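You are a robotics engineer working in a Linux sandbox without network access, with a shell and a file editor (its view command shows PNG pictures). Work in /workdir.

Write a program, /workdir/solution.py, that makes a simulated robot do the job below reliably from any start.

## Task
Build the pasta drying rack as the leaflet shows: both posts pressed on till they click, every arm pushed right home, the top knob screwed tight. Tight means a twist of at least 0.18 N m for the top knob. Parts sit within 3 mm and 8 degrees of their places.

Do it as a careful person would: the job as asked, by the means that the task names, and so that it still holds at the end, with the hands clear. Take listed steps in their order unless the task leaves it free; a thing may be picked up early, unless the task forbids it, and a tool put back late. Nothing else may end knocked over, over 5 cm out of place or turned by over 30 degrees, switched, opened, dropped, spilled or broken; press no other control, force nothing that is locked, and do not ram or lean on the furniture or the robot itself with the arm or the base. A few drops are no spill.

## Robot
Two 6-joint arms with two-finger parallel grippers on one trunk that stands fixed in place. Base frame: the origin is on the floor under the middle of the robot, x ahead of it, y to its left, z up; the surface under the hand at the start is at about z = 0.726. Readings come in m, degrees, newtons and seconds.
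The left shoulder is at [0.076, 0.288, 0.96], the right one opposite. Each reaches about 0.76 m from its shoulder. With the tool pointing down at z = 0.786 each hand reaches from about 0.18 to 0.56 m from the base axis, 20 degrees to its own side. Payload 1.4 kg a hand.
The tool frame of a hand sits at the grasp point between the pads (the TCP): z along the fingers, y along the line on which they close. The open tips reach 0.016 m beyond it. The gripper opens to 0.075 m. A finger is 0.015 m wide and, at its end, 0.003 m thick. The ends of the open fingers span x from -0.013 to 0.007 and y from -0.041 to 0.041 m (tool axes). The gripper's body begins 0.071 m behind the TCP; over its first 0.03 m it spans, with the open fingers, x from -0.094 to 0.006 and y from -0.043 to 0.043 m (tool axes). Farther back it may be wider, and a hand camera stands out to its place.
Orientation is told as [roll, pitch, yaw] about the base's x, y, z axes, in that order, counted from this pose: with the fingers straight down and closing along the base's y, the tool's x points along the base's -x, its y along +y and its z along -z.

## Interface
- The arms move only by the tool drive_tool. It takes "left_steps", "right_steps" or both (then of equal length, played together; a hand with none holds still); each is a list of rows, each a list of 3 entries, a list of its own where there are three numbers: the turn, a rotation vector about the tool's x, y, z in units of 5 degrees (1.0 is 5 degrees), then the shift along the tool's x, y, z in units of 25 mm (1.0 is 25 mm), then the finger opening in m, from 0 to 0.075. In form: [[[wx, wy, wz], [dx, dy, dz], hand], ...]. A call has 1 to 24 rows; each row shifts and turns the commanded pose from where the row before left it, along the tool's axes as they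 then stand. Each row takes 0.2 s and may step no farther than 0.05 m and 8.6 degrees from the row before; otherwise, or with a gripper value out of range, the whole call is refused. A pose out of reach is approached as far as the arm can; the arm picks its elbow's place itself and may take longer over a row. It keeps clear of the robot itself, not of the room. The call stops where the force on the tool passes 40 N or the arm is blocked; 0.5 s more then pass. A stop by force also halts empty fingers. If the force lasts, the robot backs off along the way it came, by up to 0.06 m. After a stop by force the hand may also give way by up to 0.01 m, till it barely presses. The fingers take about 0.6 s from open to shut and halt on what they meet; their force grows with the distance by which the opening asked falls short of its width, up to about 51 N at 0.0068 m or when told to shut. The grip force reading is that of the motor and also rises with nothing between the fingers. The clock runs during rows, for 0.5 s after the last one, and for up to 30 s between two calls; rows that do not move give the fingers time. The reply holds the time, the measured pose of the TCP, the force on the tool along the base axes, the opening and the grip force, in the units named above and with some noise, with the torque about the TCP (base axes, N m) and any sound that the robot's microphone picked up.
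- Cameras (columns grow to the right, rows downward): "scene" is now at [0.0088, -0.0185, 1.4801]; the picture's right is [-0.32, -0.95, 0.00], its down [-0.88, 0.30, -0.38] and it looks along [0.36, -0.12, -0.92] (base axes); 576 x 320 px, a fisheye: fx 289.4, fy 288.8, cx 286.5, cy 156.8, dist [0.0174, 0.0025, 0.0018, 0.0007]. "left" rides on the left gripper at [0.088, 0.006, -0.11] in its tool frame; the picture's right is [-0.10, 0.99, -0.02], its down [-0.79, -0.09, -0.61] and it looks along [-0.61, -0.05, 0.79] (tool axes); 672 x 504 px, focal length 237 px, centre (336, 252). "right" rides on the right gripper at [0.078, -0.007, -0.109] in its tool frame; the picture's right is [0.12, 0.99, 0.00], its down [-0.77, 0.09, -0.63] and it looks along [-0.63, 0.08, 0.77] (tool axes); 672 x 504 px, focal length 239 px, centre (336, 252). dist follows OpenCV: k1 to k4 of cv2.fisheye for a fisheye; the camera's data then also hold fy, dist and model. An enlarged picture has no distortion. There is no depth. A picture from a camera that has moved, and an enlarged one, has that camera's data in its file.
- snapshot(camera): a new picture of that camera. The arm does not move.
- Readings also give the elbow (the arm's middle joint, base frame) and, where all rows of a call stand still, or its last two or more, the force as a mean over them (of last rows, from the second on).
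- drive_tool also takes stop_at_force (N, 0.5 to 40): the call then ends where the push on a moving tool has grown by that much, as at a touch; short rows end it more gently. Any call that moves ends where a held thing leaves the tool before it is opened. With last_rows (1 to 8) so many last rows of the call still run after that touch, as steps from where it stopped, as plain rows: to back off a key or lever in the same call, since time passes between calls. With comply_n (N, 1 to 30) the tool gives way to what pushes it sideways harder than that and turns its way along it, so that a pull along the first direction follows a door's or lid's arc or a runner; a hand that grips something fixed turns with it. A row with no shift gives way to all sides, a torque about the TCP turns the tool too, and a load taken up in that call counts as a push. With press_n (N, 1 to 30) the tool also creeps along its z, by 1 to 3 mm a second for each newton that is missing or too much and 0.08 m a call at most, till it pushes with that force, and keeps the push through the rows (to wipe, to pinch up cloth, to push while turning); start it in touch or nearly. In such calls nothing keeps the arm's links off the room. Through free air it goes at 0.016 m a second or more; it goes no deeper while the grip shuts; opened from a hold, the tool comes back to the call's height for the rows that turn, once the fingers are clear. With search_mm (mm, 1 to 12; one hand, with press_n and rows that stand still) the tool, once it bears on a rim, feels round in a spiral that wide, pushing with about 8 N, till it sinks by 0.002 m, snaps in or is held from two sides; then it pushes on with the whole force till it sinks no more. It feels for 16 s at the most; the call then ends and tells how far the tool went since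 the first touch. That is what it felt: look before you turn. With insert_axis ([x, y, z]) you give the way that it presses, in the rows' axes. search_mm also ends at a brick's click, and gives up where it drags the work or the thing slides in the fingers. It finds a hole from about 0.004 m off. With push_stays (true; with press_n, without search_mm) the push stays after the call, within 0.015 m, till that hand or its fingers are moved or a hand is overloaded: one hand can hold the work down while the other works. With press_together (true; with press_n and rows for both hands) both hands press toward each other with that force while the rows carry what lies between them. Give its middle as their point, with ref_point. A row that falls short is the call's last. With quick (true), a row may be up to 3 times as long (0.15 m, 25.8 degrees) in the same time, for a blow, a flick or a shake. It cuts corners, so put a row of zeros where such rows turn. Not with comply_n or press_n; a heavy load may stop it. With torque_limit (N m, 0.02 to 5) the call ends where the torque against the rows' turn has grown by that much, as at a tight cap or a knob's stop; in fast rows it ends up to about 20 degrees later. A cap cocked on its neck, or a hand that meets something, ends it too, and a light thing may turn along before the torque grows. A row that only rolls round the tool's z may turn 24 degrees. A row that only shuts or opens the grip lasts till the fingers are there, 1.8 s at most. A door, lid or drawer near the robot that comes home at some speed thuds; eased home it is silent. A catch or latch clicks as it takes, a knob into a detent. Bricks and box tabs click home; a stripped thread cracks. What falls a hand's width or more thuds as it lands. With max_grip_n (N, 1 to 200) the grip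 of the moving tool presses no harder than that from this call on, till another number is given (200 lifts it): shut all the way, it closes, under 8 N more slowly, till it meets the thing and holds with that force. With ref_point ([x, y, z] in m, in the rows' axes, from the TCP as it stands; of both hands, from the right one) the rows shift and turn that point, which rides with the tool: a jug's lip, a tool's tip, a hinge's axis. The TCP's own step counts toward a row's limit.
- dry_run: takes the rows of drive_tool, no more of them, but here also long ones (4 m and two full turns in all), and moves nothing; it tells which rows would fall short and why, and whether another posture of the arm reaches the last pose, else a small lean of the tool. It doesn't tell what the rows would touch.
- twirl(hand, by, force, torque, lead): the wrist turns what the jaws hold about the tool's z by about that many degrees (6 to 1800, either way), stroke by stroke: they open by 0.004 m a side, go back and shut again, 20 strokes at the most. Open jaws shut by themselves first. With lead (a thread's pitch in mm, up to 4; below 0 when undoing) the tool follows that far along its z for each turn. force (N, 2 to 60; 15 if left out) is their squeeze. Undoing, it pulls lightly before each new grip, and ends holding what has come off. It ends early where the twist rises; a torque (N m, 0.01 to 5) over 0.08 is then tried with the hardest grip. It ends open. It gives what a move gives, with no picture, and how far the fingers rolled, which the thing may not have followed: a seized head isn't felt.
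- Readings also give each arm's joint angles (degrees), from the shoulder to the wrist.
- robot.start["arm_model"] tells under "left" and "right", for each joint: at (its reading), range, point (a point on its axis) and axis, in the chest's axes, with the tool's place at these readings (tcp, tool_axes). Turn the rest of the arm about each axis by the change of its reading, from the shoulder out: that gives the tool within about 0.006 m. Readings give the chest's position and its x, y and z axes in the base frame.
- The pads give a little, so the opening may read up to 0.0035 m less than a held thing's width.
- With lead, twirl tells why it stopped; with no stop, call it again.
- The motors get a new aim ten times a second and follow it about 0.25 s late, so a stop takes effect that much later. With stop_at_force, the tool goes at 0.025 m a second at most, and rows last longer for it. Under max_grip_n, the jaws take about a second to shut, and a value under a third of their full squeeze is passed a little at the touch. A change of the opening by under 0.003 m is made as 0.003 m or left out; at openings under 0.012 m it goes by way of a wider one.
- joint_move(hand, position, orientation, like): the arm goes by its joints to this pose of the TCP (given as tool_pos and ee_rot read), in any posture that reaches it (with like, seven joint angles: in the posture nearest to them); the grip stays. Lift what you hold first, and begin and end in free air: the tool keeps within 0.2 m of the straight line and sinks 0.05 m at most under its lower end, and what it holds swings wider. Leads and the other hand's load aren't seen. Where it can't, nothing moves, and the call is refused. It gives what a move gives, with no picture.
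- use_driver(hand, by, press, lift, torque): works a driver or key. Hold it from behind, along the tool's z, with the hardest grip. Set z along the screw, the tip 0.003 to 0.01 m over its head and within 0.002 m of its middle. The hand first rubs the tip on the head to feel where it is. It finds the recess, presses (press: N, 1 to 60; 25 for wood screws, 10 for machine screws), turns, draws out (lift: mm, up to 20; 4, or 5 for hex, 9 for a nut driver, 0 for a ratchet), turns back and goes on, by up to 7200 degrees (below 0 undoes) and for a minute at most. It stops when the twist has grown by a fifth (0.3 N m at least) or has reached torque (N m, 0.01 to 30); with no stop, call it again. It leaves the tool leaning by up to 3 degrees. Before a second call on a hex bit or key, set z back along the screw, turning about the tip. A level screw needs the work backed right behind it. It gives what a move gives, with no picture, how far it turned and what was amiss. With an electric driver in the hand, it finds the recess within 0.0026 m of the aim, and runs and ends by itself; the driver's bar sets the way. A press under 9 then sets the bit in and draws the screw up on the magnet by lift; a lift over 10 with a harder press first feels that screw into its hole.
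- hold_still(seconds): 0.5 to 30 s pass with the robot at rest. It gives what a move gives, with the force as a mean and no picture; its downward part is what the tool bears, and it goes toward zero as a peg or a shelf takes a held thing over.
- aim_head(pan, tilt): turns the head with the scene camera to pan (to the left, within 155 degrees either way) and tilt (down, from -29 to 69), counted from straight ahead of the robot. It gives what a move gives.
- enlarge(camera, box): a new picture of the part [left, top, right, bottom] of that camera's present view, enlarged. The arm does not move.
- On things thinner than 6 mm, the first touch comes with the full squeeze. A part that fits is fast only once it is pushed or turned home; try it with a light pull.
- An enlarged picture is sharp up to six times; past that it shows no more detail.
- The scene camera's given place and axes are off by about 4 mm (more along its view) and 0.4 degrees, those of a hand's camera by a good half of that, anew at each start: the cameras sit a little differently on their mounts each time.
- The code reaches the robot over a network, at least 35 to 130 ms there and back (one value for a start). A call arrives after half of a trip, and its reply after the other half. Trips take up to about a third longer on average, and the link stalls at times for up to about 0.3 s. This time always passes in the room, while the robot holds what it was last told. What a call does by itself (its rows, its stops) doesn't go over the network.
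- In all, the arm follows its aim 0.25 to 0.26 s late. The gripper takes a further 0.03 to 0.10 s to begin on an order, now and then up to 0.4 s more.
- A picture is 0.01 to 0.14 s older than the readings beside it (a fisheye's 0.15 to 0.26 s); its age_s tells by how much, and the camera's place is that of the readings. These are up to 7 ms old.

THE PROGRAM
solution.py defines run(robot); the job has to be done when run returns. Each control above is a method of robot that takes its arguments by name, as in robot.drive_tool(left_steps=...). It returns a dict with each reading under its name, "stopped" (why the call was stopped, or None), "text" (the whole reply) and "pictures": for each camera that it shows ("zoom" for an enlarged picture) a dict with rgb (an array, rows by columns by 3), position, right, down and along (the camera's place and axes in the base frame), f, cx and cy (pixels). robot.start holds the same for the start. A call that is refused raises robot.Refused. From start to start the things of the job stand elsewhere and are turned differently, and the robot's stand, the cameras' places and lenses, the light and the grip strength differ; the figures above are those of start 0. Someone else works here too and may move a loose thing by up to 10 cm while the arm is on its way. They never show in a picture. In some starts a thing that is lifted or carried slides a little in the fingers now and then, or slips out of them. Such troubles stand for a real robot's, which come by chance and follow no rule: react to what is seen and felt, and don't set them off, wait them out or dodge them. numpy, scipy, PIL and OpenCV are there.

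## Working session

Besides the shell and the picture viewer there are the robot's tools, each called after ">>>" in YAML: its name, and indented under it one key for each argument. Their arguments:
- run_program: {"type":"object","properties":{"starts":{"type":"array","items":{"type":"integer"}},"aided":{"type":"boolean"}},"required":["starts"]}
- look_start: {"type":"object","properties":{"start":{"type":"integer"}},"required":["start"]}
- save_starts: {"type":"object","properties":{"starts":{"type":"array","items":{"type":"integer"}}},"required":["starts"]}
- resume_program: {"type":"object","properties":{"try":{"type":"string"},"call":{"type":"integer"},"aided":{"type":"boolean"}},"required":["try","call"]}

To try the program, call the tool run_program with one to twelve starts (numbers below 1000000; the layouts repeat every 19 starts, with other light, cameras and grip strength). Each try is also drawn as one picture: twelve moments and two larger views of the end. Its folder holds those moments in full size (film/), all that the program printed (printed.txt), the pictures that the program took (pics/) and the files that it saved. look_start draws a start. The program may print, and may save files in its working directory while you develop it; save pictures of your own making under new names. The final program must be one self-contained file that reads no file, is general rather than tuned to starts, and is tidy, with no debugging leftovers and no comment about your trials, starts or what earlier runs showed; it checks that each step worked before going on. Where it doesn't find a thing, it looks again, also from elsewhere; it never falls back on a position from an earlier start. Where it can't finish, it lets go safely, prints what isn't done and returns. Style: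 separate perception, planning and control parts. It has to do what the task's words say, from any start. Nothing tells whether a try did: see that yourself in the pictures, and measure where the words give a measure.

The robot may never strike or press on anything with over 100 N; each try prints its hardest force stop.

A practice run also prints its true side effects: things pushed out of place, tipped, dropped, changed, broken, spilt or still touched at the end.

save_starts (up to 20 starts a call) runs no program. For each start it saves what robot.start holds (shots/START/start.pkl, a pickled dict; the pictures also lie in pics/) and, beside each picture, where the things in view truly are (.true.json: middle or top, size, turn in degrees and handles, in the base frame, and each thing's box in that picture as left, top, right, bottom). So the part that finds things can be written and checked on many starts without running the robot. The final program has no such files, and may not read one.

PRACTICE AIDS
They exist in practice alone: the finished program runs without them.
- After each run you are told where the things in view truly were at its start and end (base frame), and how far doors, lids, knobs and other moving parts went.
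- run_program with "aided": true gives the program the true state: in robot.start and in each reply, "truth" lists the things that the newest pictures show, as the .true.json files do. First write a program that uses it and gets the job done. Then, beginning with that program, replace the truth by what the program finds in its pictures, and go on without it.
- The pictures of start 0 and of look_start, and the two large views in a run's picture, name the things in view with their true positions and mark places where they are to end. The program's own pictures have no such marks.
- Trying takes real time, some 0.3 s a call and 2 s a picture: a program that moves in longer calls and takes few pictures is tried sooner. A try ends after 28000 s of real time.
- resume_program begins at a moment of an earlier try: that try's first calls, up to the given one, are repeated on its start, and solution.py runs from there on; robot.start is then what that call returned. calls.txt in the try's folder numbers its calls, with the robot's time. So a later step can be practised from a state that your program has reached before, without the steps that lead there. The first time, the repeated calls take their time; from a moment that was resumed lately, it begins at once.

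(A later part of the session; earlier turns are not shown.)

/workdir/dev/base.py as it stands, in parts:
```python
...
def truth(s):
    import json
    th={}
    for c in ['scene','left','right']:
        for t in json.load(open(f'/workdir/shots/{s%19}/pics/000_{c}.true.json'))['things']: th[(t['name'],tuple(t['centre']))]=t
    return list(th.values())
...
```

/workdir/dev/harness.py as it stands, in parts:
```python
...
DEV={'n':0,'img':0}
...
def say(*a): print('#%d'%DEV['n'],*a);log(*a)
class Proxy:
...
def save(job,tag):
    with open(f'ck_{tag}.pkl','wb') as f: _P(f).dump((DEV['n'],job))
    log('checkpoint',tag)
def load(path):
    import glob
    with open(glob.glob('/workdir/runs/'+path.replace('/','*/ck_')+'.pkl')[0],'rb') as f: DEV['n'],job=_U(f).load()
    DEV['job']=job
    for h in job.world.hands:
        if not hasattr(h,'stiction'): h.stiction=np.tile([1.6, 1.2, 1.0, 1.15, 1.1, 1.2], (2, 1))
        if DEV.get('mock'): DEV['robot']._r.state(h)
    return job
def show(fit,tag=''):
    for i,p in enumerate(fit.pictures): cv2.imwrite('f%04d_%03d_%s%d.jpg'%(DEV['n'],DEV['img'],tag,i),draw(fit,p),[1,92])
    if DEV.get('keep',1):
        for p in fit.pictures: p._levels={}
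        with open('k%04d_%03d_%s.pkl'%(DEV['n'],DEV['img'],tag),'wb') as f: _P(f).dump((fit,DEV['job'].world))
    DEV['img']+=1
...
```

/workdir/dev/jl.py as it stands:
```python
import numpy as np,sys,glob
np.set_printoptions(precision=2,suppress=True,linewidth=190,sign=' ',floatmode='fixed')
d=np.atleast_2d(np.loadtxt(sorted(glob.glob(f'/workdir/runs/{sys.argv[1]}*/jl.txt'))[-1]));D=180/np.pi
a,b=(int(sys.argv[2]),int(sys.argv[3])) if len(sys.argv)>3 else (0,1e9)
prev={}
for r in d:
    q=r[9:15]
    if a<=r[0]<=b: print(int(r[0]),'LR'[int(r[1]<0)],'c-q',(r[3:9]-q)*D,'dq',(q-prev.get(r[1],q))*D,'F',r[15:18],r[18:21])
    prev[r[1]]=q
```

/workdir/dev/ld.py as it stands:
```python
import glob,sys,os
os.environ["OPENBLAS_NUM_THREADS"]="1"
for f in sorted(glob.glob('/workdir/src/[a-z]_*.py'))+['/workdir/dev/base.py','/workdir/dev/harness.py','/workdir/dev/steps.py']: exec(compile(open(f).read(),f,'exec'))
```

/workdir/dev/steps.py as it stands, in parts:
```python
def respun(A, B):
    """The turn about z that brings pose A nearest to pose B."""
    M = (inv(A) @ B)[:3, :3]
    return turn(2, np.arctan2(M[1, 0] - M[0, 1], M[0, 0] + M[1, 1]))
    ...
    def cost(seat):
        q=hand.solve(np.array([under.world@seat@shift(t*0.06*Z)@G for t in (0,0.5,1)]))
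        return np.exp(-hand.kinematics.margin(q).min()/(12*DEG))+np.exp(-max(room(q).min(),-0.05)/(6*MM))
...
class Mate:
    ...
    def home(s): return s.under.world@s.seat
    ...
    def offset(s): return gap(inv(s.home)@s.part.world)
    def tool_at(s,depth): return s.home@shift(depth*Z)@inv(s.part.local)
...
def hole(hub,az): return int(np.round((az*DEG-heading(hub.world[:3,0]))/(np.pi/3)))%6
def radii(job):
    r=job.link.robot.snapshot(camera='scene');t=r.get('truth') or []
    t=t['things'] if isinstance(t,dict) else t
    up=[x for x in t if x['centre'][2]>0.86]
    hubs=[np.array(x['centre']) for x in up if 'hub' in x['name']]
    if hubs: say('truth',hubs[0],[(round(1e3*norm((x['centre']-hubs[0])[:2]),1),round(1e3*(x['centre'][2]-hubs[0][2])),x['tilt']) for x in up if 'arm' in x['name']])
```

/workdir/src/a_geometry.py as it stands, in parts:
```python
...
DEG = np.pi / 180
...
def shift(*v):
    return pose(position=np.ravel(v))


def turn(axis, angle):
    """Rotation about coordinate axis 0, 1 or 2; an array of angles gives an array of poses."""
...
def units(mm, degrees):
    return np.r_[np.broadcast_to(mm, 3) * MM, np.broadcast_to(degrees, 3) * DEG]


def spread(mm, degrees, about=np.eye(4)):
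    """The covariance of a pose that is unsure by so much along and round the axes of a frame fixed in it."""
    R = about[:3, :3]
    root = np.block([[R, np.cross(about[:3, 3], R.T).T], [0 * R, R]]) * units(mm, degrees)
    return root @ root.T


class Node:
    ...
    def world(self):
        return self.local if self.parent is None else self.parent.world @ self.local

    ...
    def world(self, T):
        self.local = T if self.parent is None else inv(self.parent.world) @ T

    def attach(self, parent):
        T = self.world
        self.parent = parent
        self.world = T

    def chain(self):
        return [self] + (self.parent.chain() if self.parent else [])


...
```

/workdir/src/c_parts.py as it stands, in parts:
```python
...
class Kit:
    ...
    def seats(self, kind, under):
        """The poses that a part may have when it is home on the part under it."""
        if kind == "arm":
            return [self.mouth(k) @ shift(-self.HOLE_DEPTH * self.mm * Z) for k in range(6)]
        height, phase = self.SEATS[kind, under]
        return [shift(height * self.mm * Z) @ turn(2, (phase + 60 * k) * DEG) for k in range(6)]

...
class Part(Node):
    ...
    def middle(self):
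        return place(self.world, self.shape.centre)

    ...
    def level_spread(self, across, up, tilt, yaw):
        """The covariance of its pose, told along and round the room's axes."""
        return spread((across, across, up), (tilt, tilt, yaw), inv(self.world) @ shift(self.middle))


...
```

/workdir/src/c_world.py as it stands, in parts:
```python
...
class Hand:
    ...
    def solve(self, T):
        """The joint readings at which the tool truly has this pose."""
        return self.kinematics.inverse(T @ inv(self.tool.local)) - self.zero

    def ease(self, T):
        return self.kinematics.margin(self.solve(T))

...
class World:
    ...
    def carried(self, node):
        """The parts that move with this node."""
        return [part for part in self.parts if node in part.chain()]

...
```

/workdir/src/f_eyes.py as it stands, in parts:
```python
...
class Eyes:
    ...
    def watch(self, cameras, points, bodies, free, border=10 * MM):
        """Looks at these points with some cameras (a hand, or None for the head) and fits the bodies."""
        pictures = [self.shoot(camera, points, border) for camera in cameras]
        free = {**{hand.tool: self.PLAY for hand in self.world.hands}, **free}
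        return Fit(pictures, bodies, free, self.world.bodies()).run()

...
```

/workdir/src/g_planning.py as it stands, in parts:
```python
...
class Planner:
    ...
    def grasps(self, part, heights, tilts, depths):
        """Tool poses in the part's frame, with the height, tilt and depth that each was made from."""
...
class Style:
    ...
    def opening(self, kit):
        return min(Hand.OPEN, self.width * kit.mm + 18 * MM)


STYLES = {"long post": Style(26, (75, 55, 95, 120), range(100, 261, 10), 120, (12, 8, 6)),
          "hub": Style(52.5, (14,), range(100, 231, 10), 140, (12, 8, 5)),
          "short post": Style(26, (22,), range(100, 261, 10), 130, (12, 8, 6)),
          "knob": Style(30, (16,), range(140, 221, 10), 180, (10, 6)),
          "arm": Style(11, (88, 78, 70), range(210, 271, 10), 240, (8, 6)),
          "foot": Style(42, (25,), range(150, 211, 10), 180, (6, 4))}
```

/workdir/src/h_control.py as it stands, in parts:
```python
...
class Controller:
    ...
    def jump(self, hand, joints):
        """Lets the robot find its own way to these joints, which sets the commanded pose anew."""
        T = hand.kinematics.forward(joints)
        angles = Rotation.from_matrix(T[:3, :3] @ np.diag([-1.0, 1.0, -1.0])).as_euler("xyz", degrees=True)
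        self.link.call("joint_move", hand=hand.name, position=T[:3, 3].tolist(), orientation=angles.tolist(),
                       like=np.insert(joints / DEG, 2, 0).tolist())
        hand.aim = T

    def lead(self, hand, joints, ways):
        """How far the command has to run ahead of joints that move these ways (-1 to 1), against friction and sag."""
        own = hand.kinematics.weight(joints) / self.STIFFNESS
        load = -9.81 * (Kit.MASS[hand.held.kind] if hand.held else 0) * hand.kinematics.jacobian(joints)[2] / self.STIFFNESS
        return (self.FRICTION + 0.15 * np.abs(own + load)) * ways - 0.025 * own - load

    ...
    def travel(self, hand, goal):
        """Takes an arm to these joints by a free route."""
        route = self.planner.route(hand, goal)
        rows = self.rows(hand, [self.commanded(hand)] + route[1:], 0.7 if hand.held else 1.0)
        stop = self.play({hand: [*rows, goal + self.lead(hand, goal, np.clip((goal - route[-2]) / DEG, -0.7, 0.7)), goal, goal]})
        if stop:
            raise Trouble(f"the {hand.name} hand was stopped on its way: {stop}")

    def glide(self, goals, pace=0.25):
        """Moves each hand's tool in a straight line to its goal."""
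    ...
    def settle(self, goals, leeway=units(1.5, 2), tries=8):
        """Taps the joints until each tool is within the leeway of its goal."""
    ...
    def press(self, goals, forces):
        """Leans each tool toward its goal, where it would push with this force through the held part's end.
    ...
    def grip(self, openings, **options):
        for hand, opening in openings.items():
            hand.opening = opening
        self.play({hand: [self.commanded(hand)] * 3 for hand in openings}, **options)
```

```bash
cd /workdir && cat > dev/q.py <<'E'
exec(open('/workdir/dev/ld.py').read())
job=load('029/pushed');w=job.world;c=job.control
for x in (0.32,0.4,0.5):
    for az in (30,45,60,75,90,105,120,135):
        h=w.hands[0];o=[]
        for tilt in range(90,271,15):
            G=np.array([turn(2,(a+180*(tilt>=180))*DEG)@shift(0.125*Z)@turn(1,tilt*DEG)@shift(-0.008*Z) for a in range(-60,61,10)])
            e=np.min([h.ease(shift(x,0,z)@turn(2,az*DEG)@w.kit.seats('arm','hub')[0]@G) for z in (.892,.953)],0);o.append('%3d:%2d@%-3d'%(tilt,e.max()/DEG,range(-60,61,10)[e.argmax()]) if e.max()>0 else ' '*10)
        print('%.2f %3d'%(x,az),*o)
print([ (round(t['centre'][0],2),round(t['centre'][1],2)) for s in range(19) for t in truth(s) if 'foot' in t['name']])
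E
python dev/q.py
```

```text
0.32  30  90:43@-30 105:41@-40 120:29@-50 135: 1@-60                                                                                         270: 5@0  
0.32  45  90:39@-30 105:38@-30 120:38@-40 135:24@-50                                                                   240: 4@-10 255:12@-10 270:19@-10
0.32  60  90:32@-20 105:33@-30 120:38@-30 135:31@-40 150:20@-40                                             225: 8@-10 240:18@-20 255:26@-20 270:32@-20
0.32  75  90:19@-30 105:26@-20 120:31@-20 135:32@-20 150:27@-20 165:14@-20            195: 1@0   210:18@-10 225:27@-20 240:32@-20 255:31@-20 270:30@-30
0.32  90            105: 7@-30 120:16@-20 135:21@0   150:24@10  165:14@10             195:14@-10 210:28@0   225:27@-10 240:28@-10 255:29@-20 270:28@-30
0.32 105                                             150: 0@0                         195:11@40  210:24@30  225:28@10  240:28@-10 255:28@-30 270:25@-50
0.32 120                                                                                         210: 9@60  225:24@40  240:27@0   255:21@-50 270: 4@-30
0.32 135                                                                                         210: 1@-30 225:17@-60 240:28@0   255:14@20  270: 0@10 
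0.40  30  90:51@-50 105:38@-50 120:21@-60                                                                                                              
0.40  45  90:47@-40 105:46@-50 120:33@-50 135:17@-60                                                                              255: 4@-20 270:13@-10
0.40  60  90:42@-30 105:41@-40 120:45@-40 135:31@-40 150:14@-50                                             225: 3@-20 240:13@-20 255:20@-20 270:27@-20
0.40  75  90:26@-40 105:33@-30 120:40@-30 135:38@-30 150:24@-30 165:11@-30                       210:11@-20 225:22@-20 240:30@-20 255:35@-30 270:42@-30
0.40  90  90:11@-50 105:17@-40 120:22@-30 135:27@-20 150:29@-10 165:14@10             195:14@-20 210:31@-20 225:34@-20 240:37@-20 255:36@-30 270:34@-40
0.40 105                       120: 5@-40 135: 7@-30 150: 8@-20 165: 5@-20 180: 7@30  195:19@10  210:32@10  225:34@0   240:34@-20 255:36@-30 270:32@-50
0.40 120                                                                              195: 7@50  210:24@40  225:34@20  240:33@-20 255:33@-50 270:15@-60
0.40 135                                                                                         210: 8@20  225:24@30  240:34@-40 255:13@-30           
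0.50  30  90:41@-60                                                                                                                                    
0.50  45  90:54@-60 105:38@-60 120: 8@-60                                                                                                    270: 5@-60
0.50  60  90:47@-50 105:52@-50 120:39@-50 135:21@-60                                                                   240: 6@-30 255:13@-30 270:19@-20
0.50  75  90:34@-50 105:39@-50 120:44@-50 135:35@-40 150:21@-40                                  210: 5@-30 225:16@-30 240:23@-30 255:29@-30 270:34@-30
0.50  90  90:20@-60 105:25@-50 120:29@-50 135:34@-50 150:28@-20 165:14@10             195:14@-20 210:30@-20 225:36@-20 240:41@-30 255:43@-40 270:50@-40
0.50 105  90: 3@-60 105:13@-60 120:15@-50 135:16@-50 150:19@-50 165:22@-60 180: 9@-60 195:24@-30 210:38@-10 225:45@-20 240:44@-30 255:45@-40 270:36@-50
0.50 120                       120: 3@-60 135: 3@-50 150: 3@-50 165: 5@-50 180:13@60  195:25@20  210:39@10  225:43@-10 240:44@-30 255:38@-50 270:23@-50
0.50 135                                                                              195:11@40  210:29@40  225:44@10  240:43@-40 255:22@-50           
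[(0.36, -0.0), (0.35, -0.1), (0.3, 0.13), (0.27, -0.02), (0.25, -0.11), (0.35, 0.13), (0.29, -0.03), (0.29, -0.08), (0.34, 0.07), (0.38, 0.12), (0.3, -0.09), (0.34, -0.07), (0.32, 0.12), (0.43, 0.06), (0.36, -0.05), (0.24, 0.08), (0.25, 0.05), (0.46, 0.07), (0.34, -0.03)]
```

```bash
cd /workdir && cat >> dev/steps.py <<'E'
def best_hold(job,h,part,heights,tilts,depths,opening):
    G,tb=job.planner.grasps(part,heights,tilts,depths);T=part.world@G
    e=np.minimum(h.ease(T),h.ease(T@shift(-0.04*Z)));cost=4*np.exp(-e/(12*DEG))+np.square(T[:,2,1]/0.6)+9*(T[:,2,2]>-0.3)
    k=cost.argmin();say('hold',h.name,tb[k],e[k]/DEG,T[k,2,:3]);return G[k]
def hold(job,items):
    w,c=job.world,job.control;foot=list(items.values())[0][0].chain()[-1]
    for h,(p,G) in items.items():
        h.opening=STYLES[p.kind].opening(w.kit);c.travel(h,h.solve(p.world@G@shift(-0.04*Z)));c.jump(h,h.joints+c.lead(h,h.joints,0))
    fit=job.eyes.watch([*items,None],np.vstack([p.corners for p,G in items.values()]),w.carried(foot),{foot:foot.level_spread(2,.2,.1,1.5),**{p:spread((0.3,0.3,2),(1,1,0)) for p,G in items.values()}});show(fit,'hold')
    goals={h:p.world@G for h,(p,G) in items.items()}
    c.glide(goals);c.settle(goals,units((2,0.7,1.5),2));c.grip({h:0 for h in items})
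    for h,(p,G) in items.items(): p.attach(h.tool);h.held=p
E
cat > dev/t.py <<'E'
def run(robot):
    Proxy(robot);job=load('029/pair');w=job.world;DEV['loud']=1;c=job.control
    hub=[p for p in w.parts if p.kind=='hub' and p.parent][0];L,R=w.hands;foot=hub.chain()[-1]
    k=hole(hub,80);S=w.kit.seats('arm','hub');radii(job)
    arms=sorted([p for p in w.parts if p.parent is hub],key=lambda p:-p.middle[1])
    hold(job,{h:(p,best_hold(job,h,p,[125],[235],[8],0)) for h,p in zip(w.hands,arms)});save(job,'held')
    m=[Mate(h,hub,S[j]@respun(hub.world@S[j],h.held.world)) for h,j in zip(w.hands,(k,(k+3)%6))]
    radii(job);say(*m)
    goals={x.hand:x.tool_at(x.offset[2]) for x in m}
    for F in (3,7,11,14,17,20,23,26,29,15,0) if not DEV.get('mock') else (1,):
        c.press({x.hand:x.tool_at(x.offset[2]-0.002) for x in m},{x.hand:-F*x.home[:3,2] for x in m})
        say('push',F,*m,*[x.hand.force.round(1) for x in m]);radii(job)
    save(job,'pushed')
    for F in (0,2,4,6,0):
        z=sum(x.offset[2] for x in m)
        c.press({x.hand:x.tool_at(x.offset[2]+0.001) for x in m},{x.hand:F*x.home[:3,2] for x in m})
        say('pull',F,*m,*[x.hand.force.round(1) for x in m]);radii(job)
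        if sum(x.offset[2] for x in m)>z+0.006: break
E
python dev/mock.py | tail -15; dev/mk
```

```text
#248 hold left [125. 235.   8.] 19.95683776572175 [-0.395  0.254 -0.883]
#248 hold right [125. 235.   8.] 28.85768080384006 [-0.422  0.    -0.907]
#259 [ 0.5 -0.1 10.7 -0.8 -1.1  0. ] [ 1.  -0.4  8.9 -0.4  0.3  0. ]
#260 push 1 [-3.1  0.9  4.8  0.1  0.8 -0. ] [-2.3 -1.5  5.9 -0.2  0.6 -0.2] [0 0 0] [0 0 0]
#262 pull 0 [-1.   0.9  5.9  0.   0.2  0.1] [-1.2 -0.2  6.5 -0.1  0.3  0.1] [0 0 0] [0 0 0]
#264 pull 2 [ 5.   0.7 13.4 -0.2 -1.6  0.3] [ 6.3 -5.6 15.3 -0.6 -1.9 -0.6] [0 0 0] [0 0 0]
```

>>> resume_program:
  try: "029_start0"
  call: 247
  aided: true

```text
start 0: the program ran to its end; ended at 390 s after 48 calls; force stops 0; side effects: rack arm4 is still touched; rack arm10 is still touched; picture: runs/030_start0/film.png
truly, at the start (base frame, m): rack foot middle [0.36, -0.001, 0.751], turned -114.0 degrees; six-sided hub middle [0.606, -0.023, 0.743], turned -156.0 degrees; drying arm middle [0.446, 0.141, 0.749], turned 167.0 degrees; drying arm middle [0.455, 0.178, 0.749], turned 167.0 degrees; drying arm middle [0.464, 0.216, 0.749], turned 167.0 degrees; drying arm middle [0.473, 0.254, 0.749], turned 167.0 degrees; drying arm middle [0.482, 0.292, 0.749], turned 167.0 degrees; drying arm middle [0.491, 0.329, 0.749], turned 167.0 degrees; six-sided hub middle [0.503, -0.329, 0.747], turned -67.0 degrees; drying arm middle [0.377, -0.147, 0.749], turned 167.0 degrees; drying arm middle [0.368, -0.185, 0.749], turned 167.0 degrees; drying arm middle [0.359, -0.222, 0.749], turned 167.0 degrees; drying arm middle [0.35, -0.26, 0.749], turned 167.0 degrees; drying arm middle [0.341, -0.298, 0.749], turned 167.0 degrees; drying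 arm middle [0.332, -0.336, 0.749], turned 167.0 degrees; long post middle [0.524, -0.03, 0.748], turned 167.0 degrees
truly, at the end (base frame, m): rack foot middle [0.346, -0.018, 0.751], turned -115.0 degrees; six-sided hub middle [0.606, -0.023, 0.743], turned -156.0 degrees; drying arm middle [0.446, 0.141, 0.749], turned 167.0 degrees; drying arm middle [0.455, 0.178, 0.749], turned 167.0 degrees; drying arm middle [0.464, 0.216, 0.749], turned 167.0 degrees; drying arm middle [0.473, 0.254, 0.749], turned 167.0 degrees; drying arm middle [0.382, 0.055, 0.921], turned 64.0 degrees; drying arm middle [0.491, 0.329, 0.749], turned 167.0 degrees; six-sided hub middle [0.346, -0.018, 0.912], turned 4.0 degrees; drying arm middle [0.377, -0.147, 0.749], turned 167.0 degrees; drying arm middle [0.368, -0.185, 0.749], turned 167.0 degrees; drying arm middle [0.359, -0.222, 0.749], turned 167.0 degrees; drying arm middle [0.35, -0.26, 0.749], turned 167.0 degrees; drying arm middle [0.312, -0.091, 0.919], turned -115.0 degrees; drying arm middle [0.332, -0.336, 0.749], turned 167.0 degrees; long post middle [0.346, -0.018, 0.84], turned -117.0 degrees
 [-3.4  0.1 -2.3 -0.8  0.9  0.8] [-0.4  1.7 -3.3  0.9  0.3 -0.5] [11.8 21.9  6.5] [-12.4 -24.1   1.3]
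#277 snapshot {'taken': ''}
#277 truth [ 0.349 -0.014  0.904] [(np.float64(84.6), 12, 19), (np.float64(81.4), 10, 19)]
#278 push 26 [-3.2  0.6 -5.5 -0.5  1.2  0.5] [-0.   1.7 -5.7  0.7  0.3 -0.4] [13.3 23.8  5.9] [-13.7 -26.    1.4]
#279 snapshot {'taken': ''}
#279 truth [ 0.349 -0.014  0.904] [(np.float64(82.8), 11, 18), (np.float64(80.1), 10, 19)]
#280 drive_tool {'stopped': 'stopped in row 4 (right hand): the arm was blocked; the commanded pose is now the measured one', 'stopped in row 4 (right hand)': 'the arm was blocked; the commanded pose is now the measured one'}
#280 push 29 [ 1.9 -0.5 -0.5 -1.2  0.1  0.8] [ 5.8 -3.3 -2.1  0.2 -0.9 -1.1] [13.4 27.   5.3] [-15.9 -28.4   1.5]
#281 snapshot {'taken': ''}
#281 truth [ 0.349 -0.014  0.904] [(np.float64(80.5), 10, 18), (np.float64(80.1), 8, 18)]
#282 push 15 [-1.3  0.7 -4.4 -0.6  0.6  0.6] [ 3.7 -0.  -3.8  0.4 -0.3 -0.6] [ 3.6 15.7 -1.2] [ -5.8 -12.5  -2.1]
#283 snapshot {'taken': ''}
#283 truth [ 0.349 -0.014  0.904] [(np.float64(80.5), 10, 18), (np.float64(80.1), 8, 19)]
#284 push 0 [ 3.1 -0.7 -0.  -0.5 -0.9  0.3] [ 6.6 -2.8 -1.  -0.  -1.4 -0.4] [-0.1  5.7 -0.4] [-1.9 -4.4 -2.1]
#285 snapshot {'taken': ''}
#285 truth [ 0.349 -0.014  0.904] [(np.float64(80.5), 11, 19), (np.float64(80.1), 9, 19)]
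#286 pull 0 [ 1.2 -1.   0.7 -0.1 -0.5 -0.2] [ 4.9 -1.   1.5  0.3 -1.1 -0.2] [-3.9  1.8 -2.3] [2.6 2.8 0.6]
#287 snapshot {'taken': ''}
#287 truth [ 0.348 -0.015  0.907] [(np.float64(81.0), 10, 19), (np.float64(80.1), 8, 19)]
#288 pull 2 [-0.8 -1.4  1.7  0.1 -0.2 -0.3] [ 3.4 -1.6  4.   0.2 -0.8 -0.1] [-2.8 -0.7 -1.8] [3.4 4.4 0.9]
#289 snapshot {'taken': ''}
#289 truth [ 0.347 -0.016  0.909] [(np.float64(81.0), 10, 19), (np.float64(80.1), 8, 19)]
#290 pull 4 [-1.5 -1.5  2.1 -0.   0.2 -0.4] [ 2.3 -1.   6.   0.  -0.5 -0.1] [-3.7 -2.5 -0.1] [ 2.6  5.5 -0. ]
#291 snapshot {'taken': ''}
#291 truth [ 0.346 -0.017  0.911] [(np.float64(81.4), 9, 18), (np.float64(80.5), 7, 19)]
#292 pull 6 [-1.  -1.5  3.  -0.  -0.  -0.4] [ 3.4 -2.   7.4 -0.1 -0.8 -0.2] [-4.  -3.5 -0. ] [ 3.9  7.2 -0.1]
#293 snapshot {'taken': ''}
#293 truth [ 0.346 -0.017  0.911] [(np.float64(81.4), 9, 18), (np.float64(80.5), 7, 19)]
#294 pull 0 [-4.2 -1.7 -0.3  0.1  1.  -0.5] [ 0.3 -0.4  6.4 -0.3  0.3 -0. ] [-2.6 -0.6 -0.1] [2.3 4.7 0. ]
#295 snapshot {'taken': ''}
#295 truth [ 0.346 -0.018  0.912] [(np.float64(81.4), 9, 18), (np.float64(80.5), 7, 19)]
```

```bash
cd /workdir && grep -v ' tap \|snapshot' runs/030_start0/dev.txt | sed 's/np.float64//g' | cut -c1-200 | head -28; python dev/jl.py 030 2>&1 | tail -0; grep -E '^(276|278|280) ' runs/030_start0/jl.txt | python -c "
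import sys,numpy as np
for l in sys.stdin:
    v=np.array(l.split(),float);print(v[:2],np.degrees(v[3:9]-v[9:15]).round(1),np.degrees(v[9:15]).round())"
```

```text
#248 truth [ 0.349 -0.014  0.904] [((87.7), 12, 19), ((87.2), 11, 18)]
#248 hold left [125. 235.   8.] 19.95683776572175 [-0.395  0.254 -0.883]
#248 hold right [125. 235.   8.] 28.85768080384006 [-0.422  0.    -0.907]
#262 checkpoint held
#263 truth [ 0.349 -0.014  0.904] [((87.7), 12, 19), ((87.2), 11, 18)]
#263 [ 0.6 -0.   8.3 -0.8 -0.4  0. ] [ 0.7 -0.5  7.8 -0.5  0.7 -0. ]
#264 push 3 [ 0.   0.3  7.1 -0.3 -0.1  0. ] [ 0.3 -0.7  6.5 -0.4 -0.  -0.2] [-4.4  5.  -0.2] [-5.  -7.1 -0.4]
#265 truth [ 0.349 -0.014  0.904] [((87.2), 13, 19), ((87.2), 12, 19)]
#266 push 7 [-0.7  0.3  5.9 -0.1  0.1 -0. ] [-0.2 -0.1  5.3 -0.1 -0.  -0.1] [-3.   8.5  0. ] [-3.9 -9.3  2.4]
#267 truth [ 0.349 -0.014  0.904] [((87.2), 13, 19), ((87.2), 12, 19)]
#268 push 11 [-1.3 -0.   4.7 -0.3  0.2  0.1] [-0.9  0.6  4.4  0.3  0.1 -0.3] [ 1.7 12.5  1.3] [ -7.2 -13.9   2.7]
#269 truth [ 0.349 -0.014  0.904] [((87.2), 13, 19), ((86.3), 12, 19)]
#270 push 14 [-1.8  0.   3.4 -0.4  0.4  0.2] [-1.2  1.1  3.8  0.3  0.2 -0.1] [ 5.3 15.   2.8] [ -9.3 -16.3   2.1]
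#271 truth [ 0.349 -0.014  0.904] [((87.2), 13, 19), ((86.3), 12, 19)]
#272 push 17 [-2.5  0.   1.  -0.3  0.6  0.3] [-0.4  1.6  1.6  0.3  0.3 -0.1] [ 5.2 17.   2.8] [-10.7 -18.4   2.4]
#273 truth [ 0.349 -0.014  0.904] [((85.9), 12, 19), ((85.0), 11, 19)]
#274 push 20 [-3.2  0.4 -0.4 -0.4  0.8  0.4] [-1.1  1.7 -1.6  0.3  0.6 -0. ] [10.3 19.1  5.3] [-12.3 -22.2  -0.2]
#275 truth [ 0.349 -0.014  0.904] [((85.0), 12, 19), ((82.8), 11, 19)]
#276 push 23 [-3.4  0.1 -2.3 -0.8  0.9  0.8] [-0.4  1.7 -3.3  0.9  0.3 -0.5] [11.8 21.9  6.5] [-12.4 -24.1   1.3]
#277 truth [ 0.349 -0.014  0.904] [((84.6), 12, 19), ((81.4), 10, 19)]
#278 push 26 [-3.2  0.6 -5.5 -0.5  1.2  0.5] [-0.   1.7 -5.7  0.7  0.3 -0.4] [13.3 23.8  5.9] [-13.7 -26.    1.4]
#279 truth [ 0.349 -0.014  0.904] [((82.8), 11, 18), ((80.1), 10, 19)]
#280 drive_tool {'stopped': 'stopped in row 4 (right hand): the arm was blocked; the commanded pose is now the measured one', 'stopped in row 4 (right hand)': 'the arm was blocked; the commanded pose 
#280 push 29 [ 1.9 -0.5 -0.5 -1.2  0.1  0.8] [ 5.8 -3.3 -2.1  0.2 -0.9 -1.1] [13.4 27.   5.3] [-15.9 -28.4   1.5]
#281 truth [ 0.349 -0.014  0.904] [((80.5), 10, 18), ((80.1), 8, 18)]
#282 push 15 [-1.3  0.7 -4.4 -0.6  0.6  0.6] [ 3.7 -0.  -3.8  0.4 -0.3 -0.6] [ 3.6 15.7 -1.2] [ -5.8 -12.5  -2.1]
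#283 truth [ 0.349 -0.014  0.904] [((80.5), 10, 18), ((80.1), 8, 19)]
#284 push 0 [ 3.1 -0.7 -0.  -0.5 -0.9  0.3] [ 6.6 -2.8 -1.  -0.  -1.4 -0.4] [-0.1  5.7 -0.4] [-1.9 -4.4 -2.1]
[276.   1.] [  7.2   1.1   1.9   0.3 -21.    0.6] [ 24.  14. 100.  53.  62. -94.]
[276.  -1.] [  2.8   1.2  -4.7 -24.5  -9.8   0.1] [ 33.  -8. 124.  41.  78. -30.]
[278.   1.] [  8.    0.9   1.7   0.8 -23.6   0. ] [ 24.  14. 100.  52.  62. -94.]
[278.  -1.] [  3.1   1.1  -5.1 -27.8 -11.2  -0.6] [ 33.  -7. 124.  41.  78. -30.]
[280.   1.] [  9.6   1.2   0.8   0.8 -27.5   1.1] [ 24.  14. 100.  52.  63. -94.]
[280.  -1.] [  3.6   1.2  -5.9 -32.5 -12.4  -0.2] [ 33.  -7. 124.  42.  78. -30.]
```

```bash
cd /workdir
cat > dev/q.py <<'E'
exec(open('/workdir/dev/ld.py').read())
job=load('029/pushed');w=job.world;c=job.control
h=w.hands[1];h.zero*=0;h.tool.local=np.eye(4)
A=np.arange(-180,180,5)
for x,y in ((0.32,0),(0.36,-0.05),(0.4,0),(0.45,-0.05),(0.5,0)):
  for z in (0.99,1.035):
        o=[]
        for tilt in (120,150,165,180,195,210,225,240):
            G=np.array([shift(x,y,z)@turn(2,a*DEG)@turn(1,tilt*DEG)@shift(-0.008*Z) for a in A])
            e=h.ease(G);o.append('%3d:%3d/%2d'%(tilt,5*(e>3*DEG).sum(),e.max()/DEG) if e.max()>0 else ' '*10)
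        print('%.2f %5.2f %.3f'%(x,y,z),*o)
E
python dev/q.py; cat dev/s2.py
```

```text
0.32  0.00 0.990 120:155/34 150:165/40 165:155/17 180:  5/ 3 195: 55/12 210: 60/19 225: 65/24 240: 50/20
0.32  0.00 1.035 120:145/39 150:135/29 165: 60/ 5            195: 10/ 5 210: 40/13 225: 50/19 240: 40/20
0.36 -0.05 0.990 120:155/33 150:165/40 165:165/18 180: 30/ 3 195: 70/12 210: 60/19 225: 70/25 240: 50/20
0.36 -0.05 1.035 120:145/38 150:135/30 165: 75/ 6            195: 20/ 4 210: 40/13 225: 50/18 240: 40/20
0.40  0.00 0.990 120:150/42 150:140/36 165: 75/ 7            195: 30/ 7 210: 45/15 225: 50/21 240: 45/20
0.40  0.00 1.035 120:140/47 150:110/25                                  210: 25/ 9 225: 40/16 240: 35/19
0.45 -0.05 0.990 120:150/43 150:135/35 165: 40/ 4            195: 20/ 5 210: 40/14 225: 40/19 240: 40/20
0.45 -0.05 1.035 120:140/48 150:100/24                                  210: 20/ 8 225: 30/16 240: 35/17
0.50  0.00 0.990 120:135/55 150: 55/15                                  210: 15/ 6 225: 20/14 240: 30/17
0.50  0.00 1.035 120:125/62                                                        225: 10/ 9 240: 20/14
import glob,sys,os;os.environ["OPENBLAS_NUM_THREADS"]="1"
for f in sorted(glob.glob('src/[a-e]_*.py'))+['dev/base.py']: exec(open(f).read())
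class W:
    def __init__(s): s.parts=[];s.top=0.734;s.table=0.725;s.kit=Kit(1.02);s.plate=Node(np.eye(4),None,Shape(slack=5*MM));s.plate.shape.add_piece(box((-100,157),(-410,410),(870,890)))
    def bodies(s): return s.parts+[s.plate]
    def ground(s,p):
        l=place(inv(s.board.world),p);return s.top-9*s.kit.mm*(np.abs(l[:2])>np.array(Kit.BOARD)*s.kit.mm).any()
    def arm_height(s,p): return 14
    def plausible(s,p):
        l=place(inv(s.board.world),p);m=place(inv(s.leaf),p)
        return (np.abs(l[:2])<np.array(Kit.BOARD)*s.kit.mm+0.15).all() and not(m[0]>0.01 and abs(m[1])<0.2+0.3*m[0]) and p[0]>0.19
ims=[];EXTRA=int(os.environ.get('X',0))
for s in map(int,sys.argv[1:]):
    L=pickle.load(open(glob.glob(f'runs/00[78]_start{s}/log.pkl')[0],'rb'));t0=time.time()
    ps=[Picture(c,Node(campose(c))) for c in L[2:]];w=W()
    v=PlanView(ps,w.top);T,wd=v.board();w.kit.resize(wd/0.766);w.board=Part('board',w.kit,T@shift(-152*w.kit.mm*X))
    sv=Survey(w,ps);w.leaf=sv.leaflet();w.kit.resize(sv.gauge());o=''
    f=Fit(ps,[w.board],{w.board:spread((5,5,8),(.3,.3,1))},[w.plate]).run();o+='%.1f'%((w.board.world[2,3]-w.top)/MM)
    for kind in('foot','long post','arm','hub','knob','short post'):
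        F=sv.find(kind,Kit.COUNT[kind]+EXTRA);w.parts+=F[:Kit.COUNT[kind]];o+=f' {kind[:5]} '+' '.join('%.2f'%p.share for p in F[10*(kind=='arm'):])
    print(s,'s%.3f b%.2f'%(w.kit.mm/MM,f.support()[0]),o,'%.0fs'%(time.time()-t0),[(p.kind,int(angle_between(p.world[:3,2],Z)/DEG)) for p in w.parts if p.kind in('hub','knob','short post')])
    p=Picture(L[1],Node(campose(L[1])));f=Fit([p],w.parts+[w.board],{w.board:spread(1,1)});f._trace();im=draw(f,p,up=1.3)
    u=(p.project(place(w.leaf,[[0,-.195,0],[0,.195,0]]))*1.3).astype(int);cv2.line(im,tuple(map(int,u[0])),tuple(map(int,u[1])),(0,0,255),2);ims.append(im[200:570])
sheet(ims,3,sc=0.65,name=os.environ.get('O','view/a.png'))
```

```bash
cd /workdir && python - <<'E'
import numpy as np
np.set_printoptions(precision=2,suppress=True,linewidth=170)
import glob
D=np.loadtxt('runs/030_start0/jl.txt')
for s in (1,-1):
    d=D[(D[:,1]==s)&(D[:,0]>=262)&(D[:,0]<=284)];q0=d[-1,9:15]
    for v in d: print(int(v[0]),s,np.degrees(v[3:9]-v[9:15]).round(1),np.degrees(v[9:15]-q0))
D=np.loadtxt(glob.glob('runs/026*/jl.txt')[0]);d=D[-8:]
for v in d: print(int(v[0]),np.degrees(v[3:9]-v[9:15]).round(1),np.degrees(v[9:15]-d[-1,9:15]))
E
```

```text
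262 1 [-0.  -0.  -0.  -0.1 -0.1 -0. ] [-1.61 -0.51  0.2   0.61 -0.92 -1.47]
264 1 [ 1.2  1.1 -1.1  1.2 -3.8 -0.6] [-1.52 -0.06 -0.42  1.16 -1.12 -2.06]
266 1 [ 2.5  1.2 -0.6  0.5 -7.   0.2] [-1.43  0.06 -0.57  1.28 -1.34 -2.13]
268 1 [  3.6   1.1   0.3   0.1 -10.    0.7] [-1.3   0.05 -0.56  1.23 -1.44 -1.77]
270 1 [  4.5   1.2   0.6   0.3 -12.6   0.5] [-1.18  0.03 -0.48  1.14 -1.61 -1.59]
272 1 [  5.3   1.2   1.    0.4 -15.4   0.6] [-0.87  0.1  -0.52  1.08 -1.72 -1.25]
274 1 [  6.3   0.9   1.8   0.2 -18.2   1. ] [-0.72  0.02 -0.42  1.06 -1.84 -0.98]
276 1 [  7.2   1.1   1.9   0.3 -21.    0.6] [-0.5   0.07 -0.35  0.95 -1.94 -0.27]
278 1 [  8.    0.9   1.7   0.8 -23.6   0. ] [-0.17  0.04  0.08  0.31 -2.19 -0.25]
280 1 [  9.6   1.2   0.8   0.8 -27.5   1.1] [-0.48 -0.02  0.47 -0.26 -1.13  0.28]
282 1 [  4.5   0.7  -0.7   2.1 -13.5  -0.9] [-0.04 -0.06  0.24  0.09 -1.51  0.02]
284 1 [ 0.9 -0.1 -0.2 -1.2 -0.2 -0.2] [0. 0. 0. 0. 0. 0.]
262 -1 [ 0.  -0.2 -0.1  0.1  0.   0. ] [-2.34 -2.8   1.89 -0.18 -2.1  -3.01]
264 -1 [ 0.9  0.4 -1.1 -2.9 -0.5  1.1] [-1.72 -2.12  0.8   0.72 -1.5  -2.23]
266 -1 [ 1.2  0.3 -0.9 -9.  -2.7  0.7] [-1.4  -2.15  0.82  0.42 -1.15 -1.59]
268 -1 [  1.6   1.   -2.  -13.4  -4.6   0.4] [-1.3  -2.17  0.81  0.23 -1.16 -1.09]
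270 -1 [  2.    1.2  -2.9 -16.7  -5.9  -0.1] [-1.33 -2.11  0.79  0.07 -1.17 -1.17]
272 -1 [  2.3   0.8  -3.4 -19.4  -7.3   0.3] [-1.24 -1.65  0.71 -0.41 -1.19 -1.07]
274 -1 [  2.6   0.9  -4.  -21.2  -8.5   0.8] [-0.96 -1.29  0.59 -0.99 -1.23 -0.92]
276 -1 [  2.8   1.2  -4.7 -24.5  -9.8   0.1] [-0.59 -0.93  0.42 -1.13 -1.03  0.22]
278 -1 [  3.1   1.1  -5.1 -27.8 -11.2  -0.6] [-0.38 -0.43  0.19 -1.45 -0.94  0.24]
280 -1 [  3.6   1.2  -5.9 -32.5 -12.4  -0.2] [-0.31 -0.02  0.28 -0.44 -0.87  0.13]
282 -1 [  1.8  -0.9  -3.4 -17.5  -6.2  -0.7] [-0.5  -0.11  0.22 -1.   -0.89 -0.05]
284 -1 [ 0.3 -0.2 -1.3 -0.2 -0.  -0.8] [0. 0. 0. 0. 0. 0.]
104 [ 0.2  4.7  2.5  0.9 11.7 -0.3] [-0.01  0.28  0.11  0.27  0.77 -0.22]
105 [ 0.1  5.5  2.9  1.4 13.8 -0.5] [ 0.06  0.26  0.22  0.07  0.88 -0.09]
106 [ 0.1  6.2  3.3  1.7 16.  -0.5] [ 0.06  0.35  0.24  0.    0.98 -0.12]
107 [ 0.1  6.8  3.8  1.6 18.2 -0.5] [ 0.13  0.55  0.2   0.29  1.05 -0.24]
108 [ 0.1  7.3  4.1  1.9 20.3 -0.6] [ 0.11  0.86  0.42  0.29  1.21 -0.23]
109 [ 0.1  4.7  2.5  1.1 11.7 -0.5] [ 0.11  0.24  0.12  0.03  0.79 -0.03]
110 [ 0.2  2.2  0.9  0.4  4.5 -0.2] [ 0.    0.08  0.13 -0.05  0.4  -0.06]
111 [ 0.2 -0.1 -0.5  0.6  1.1 -0.1] [0. 0. 0. 0. 0. 0.]
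```

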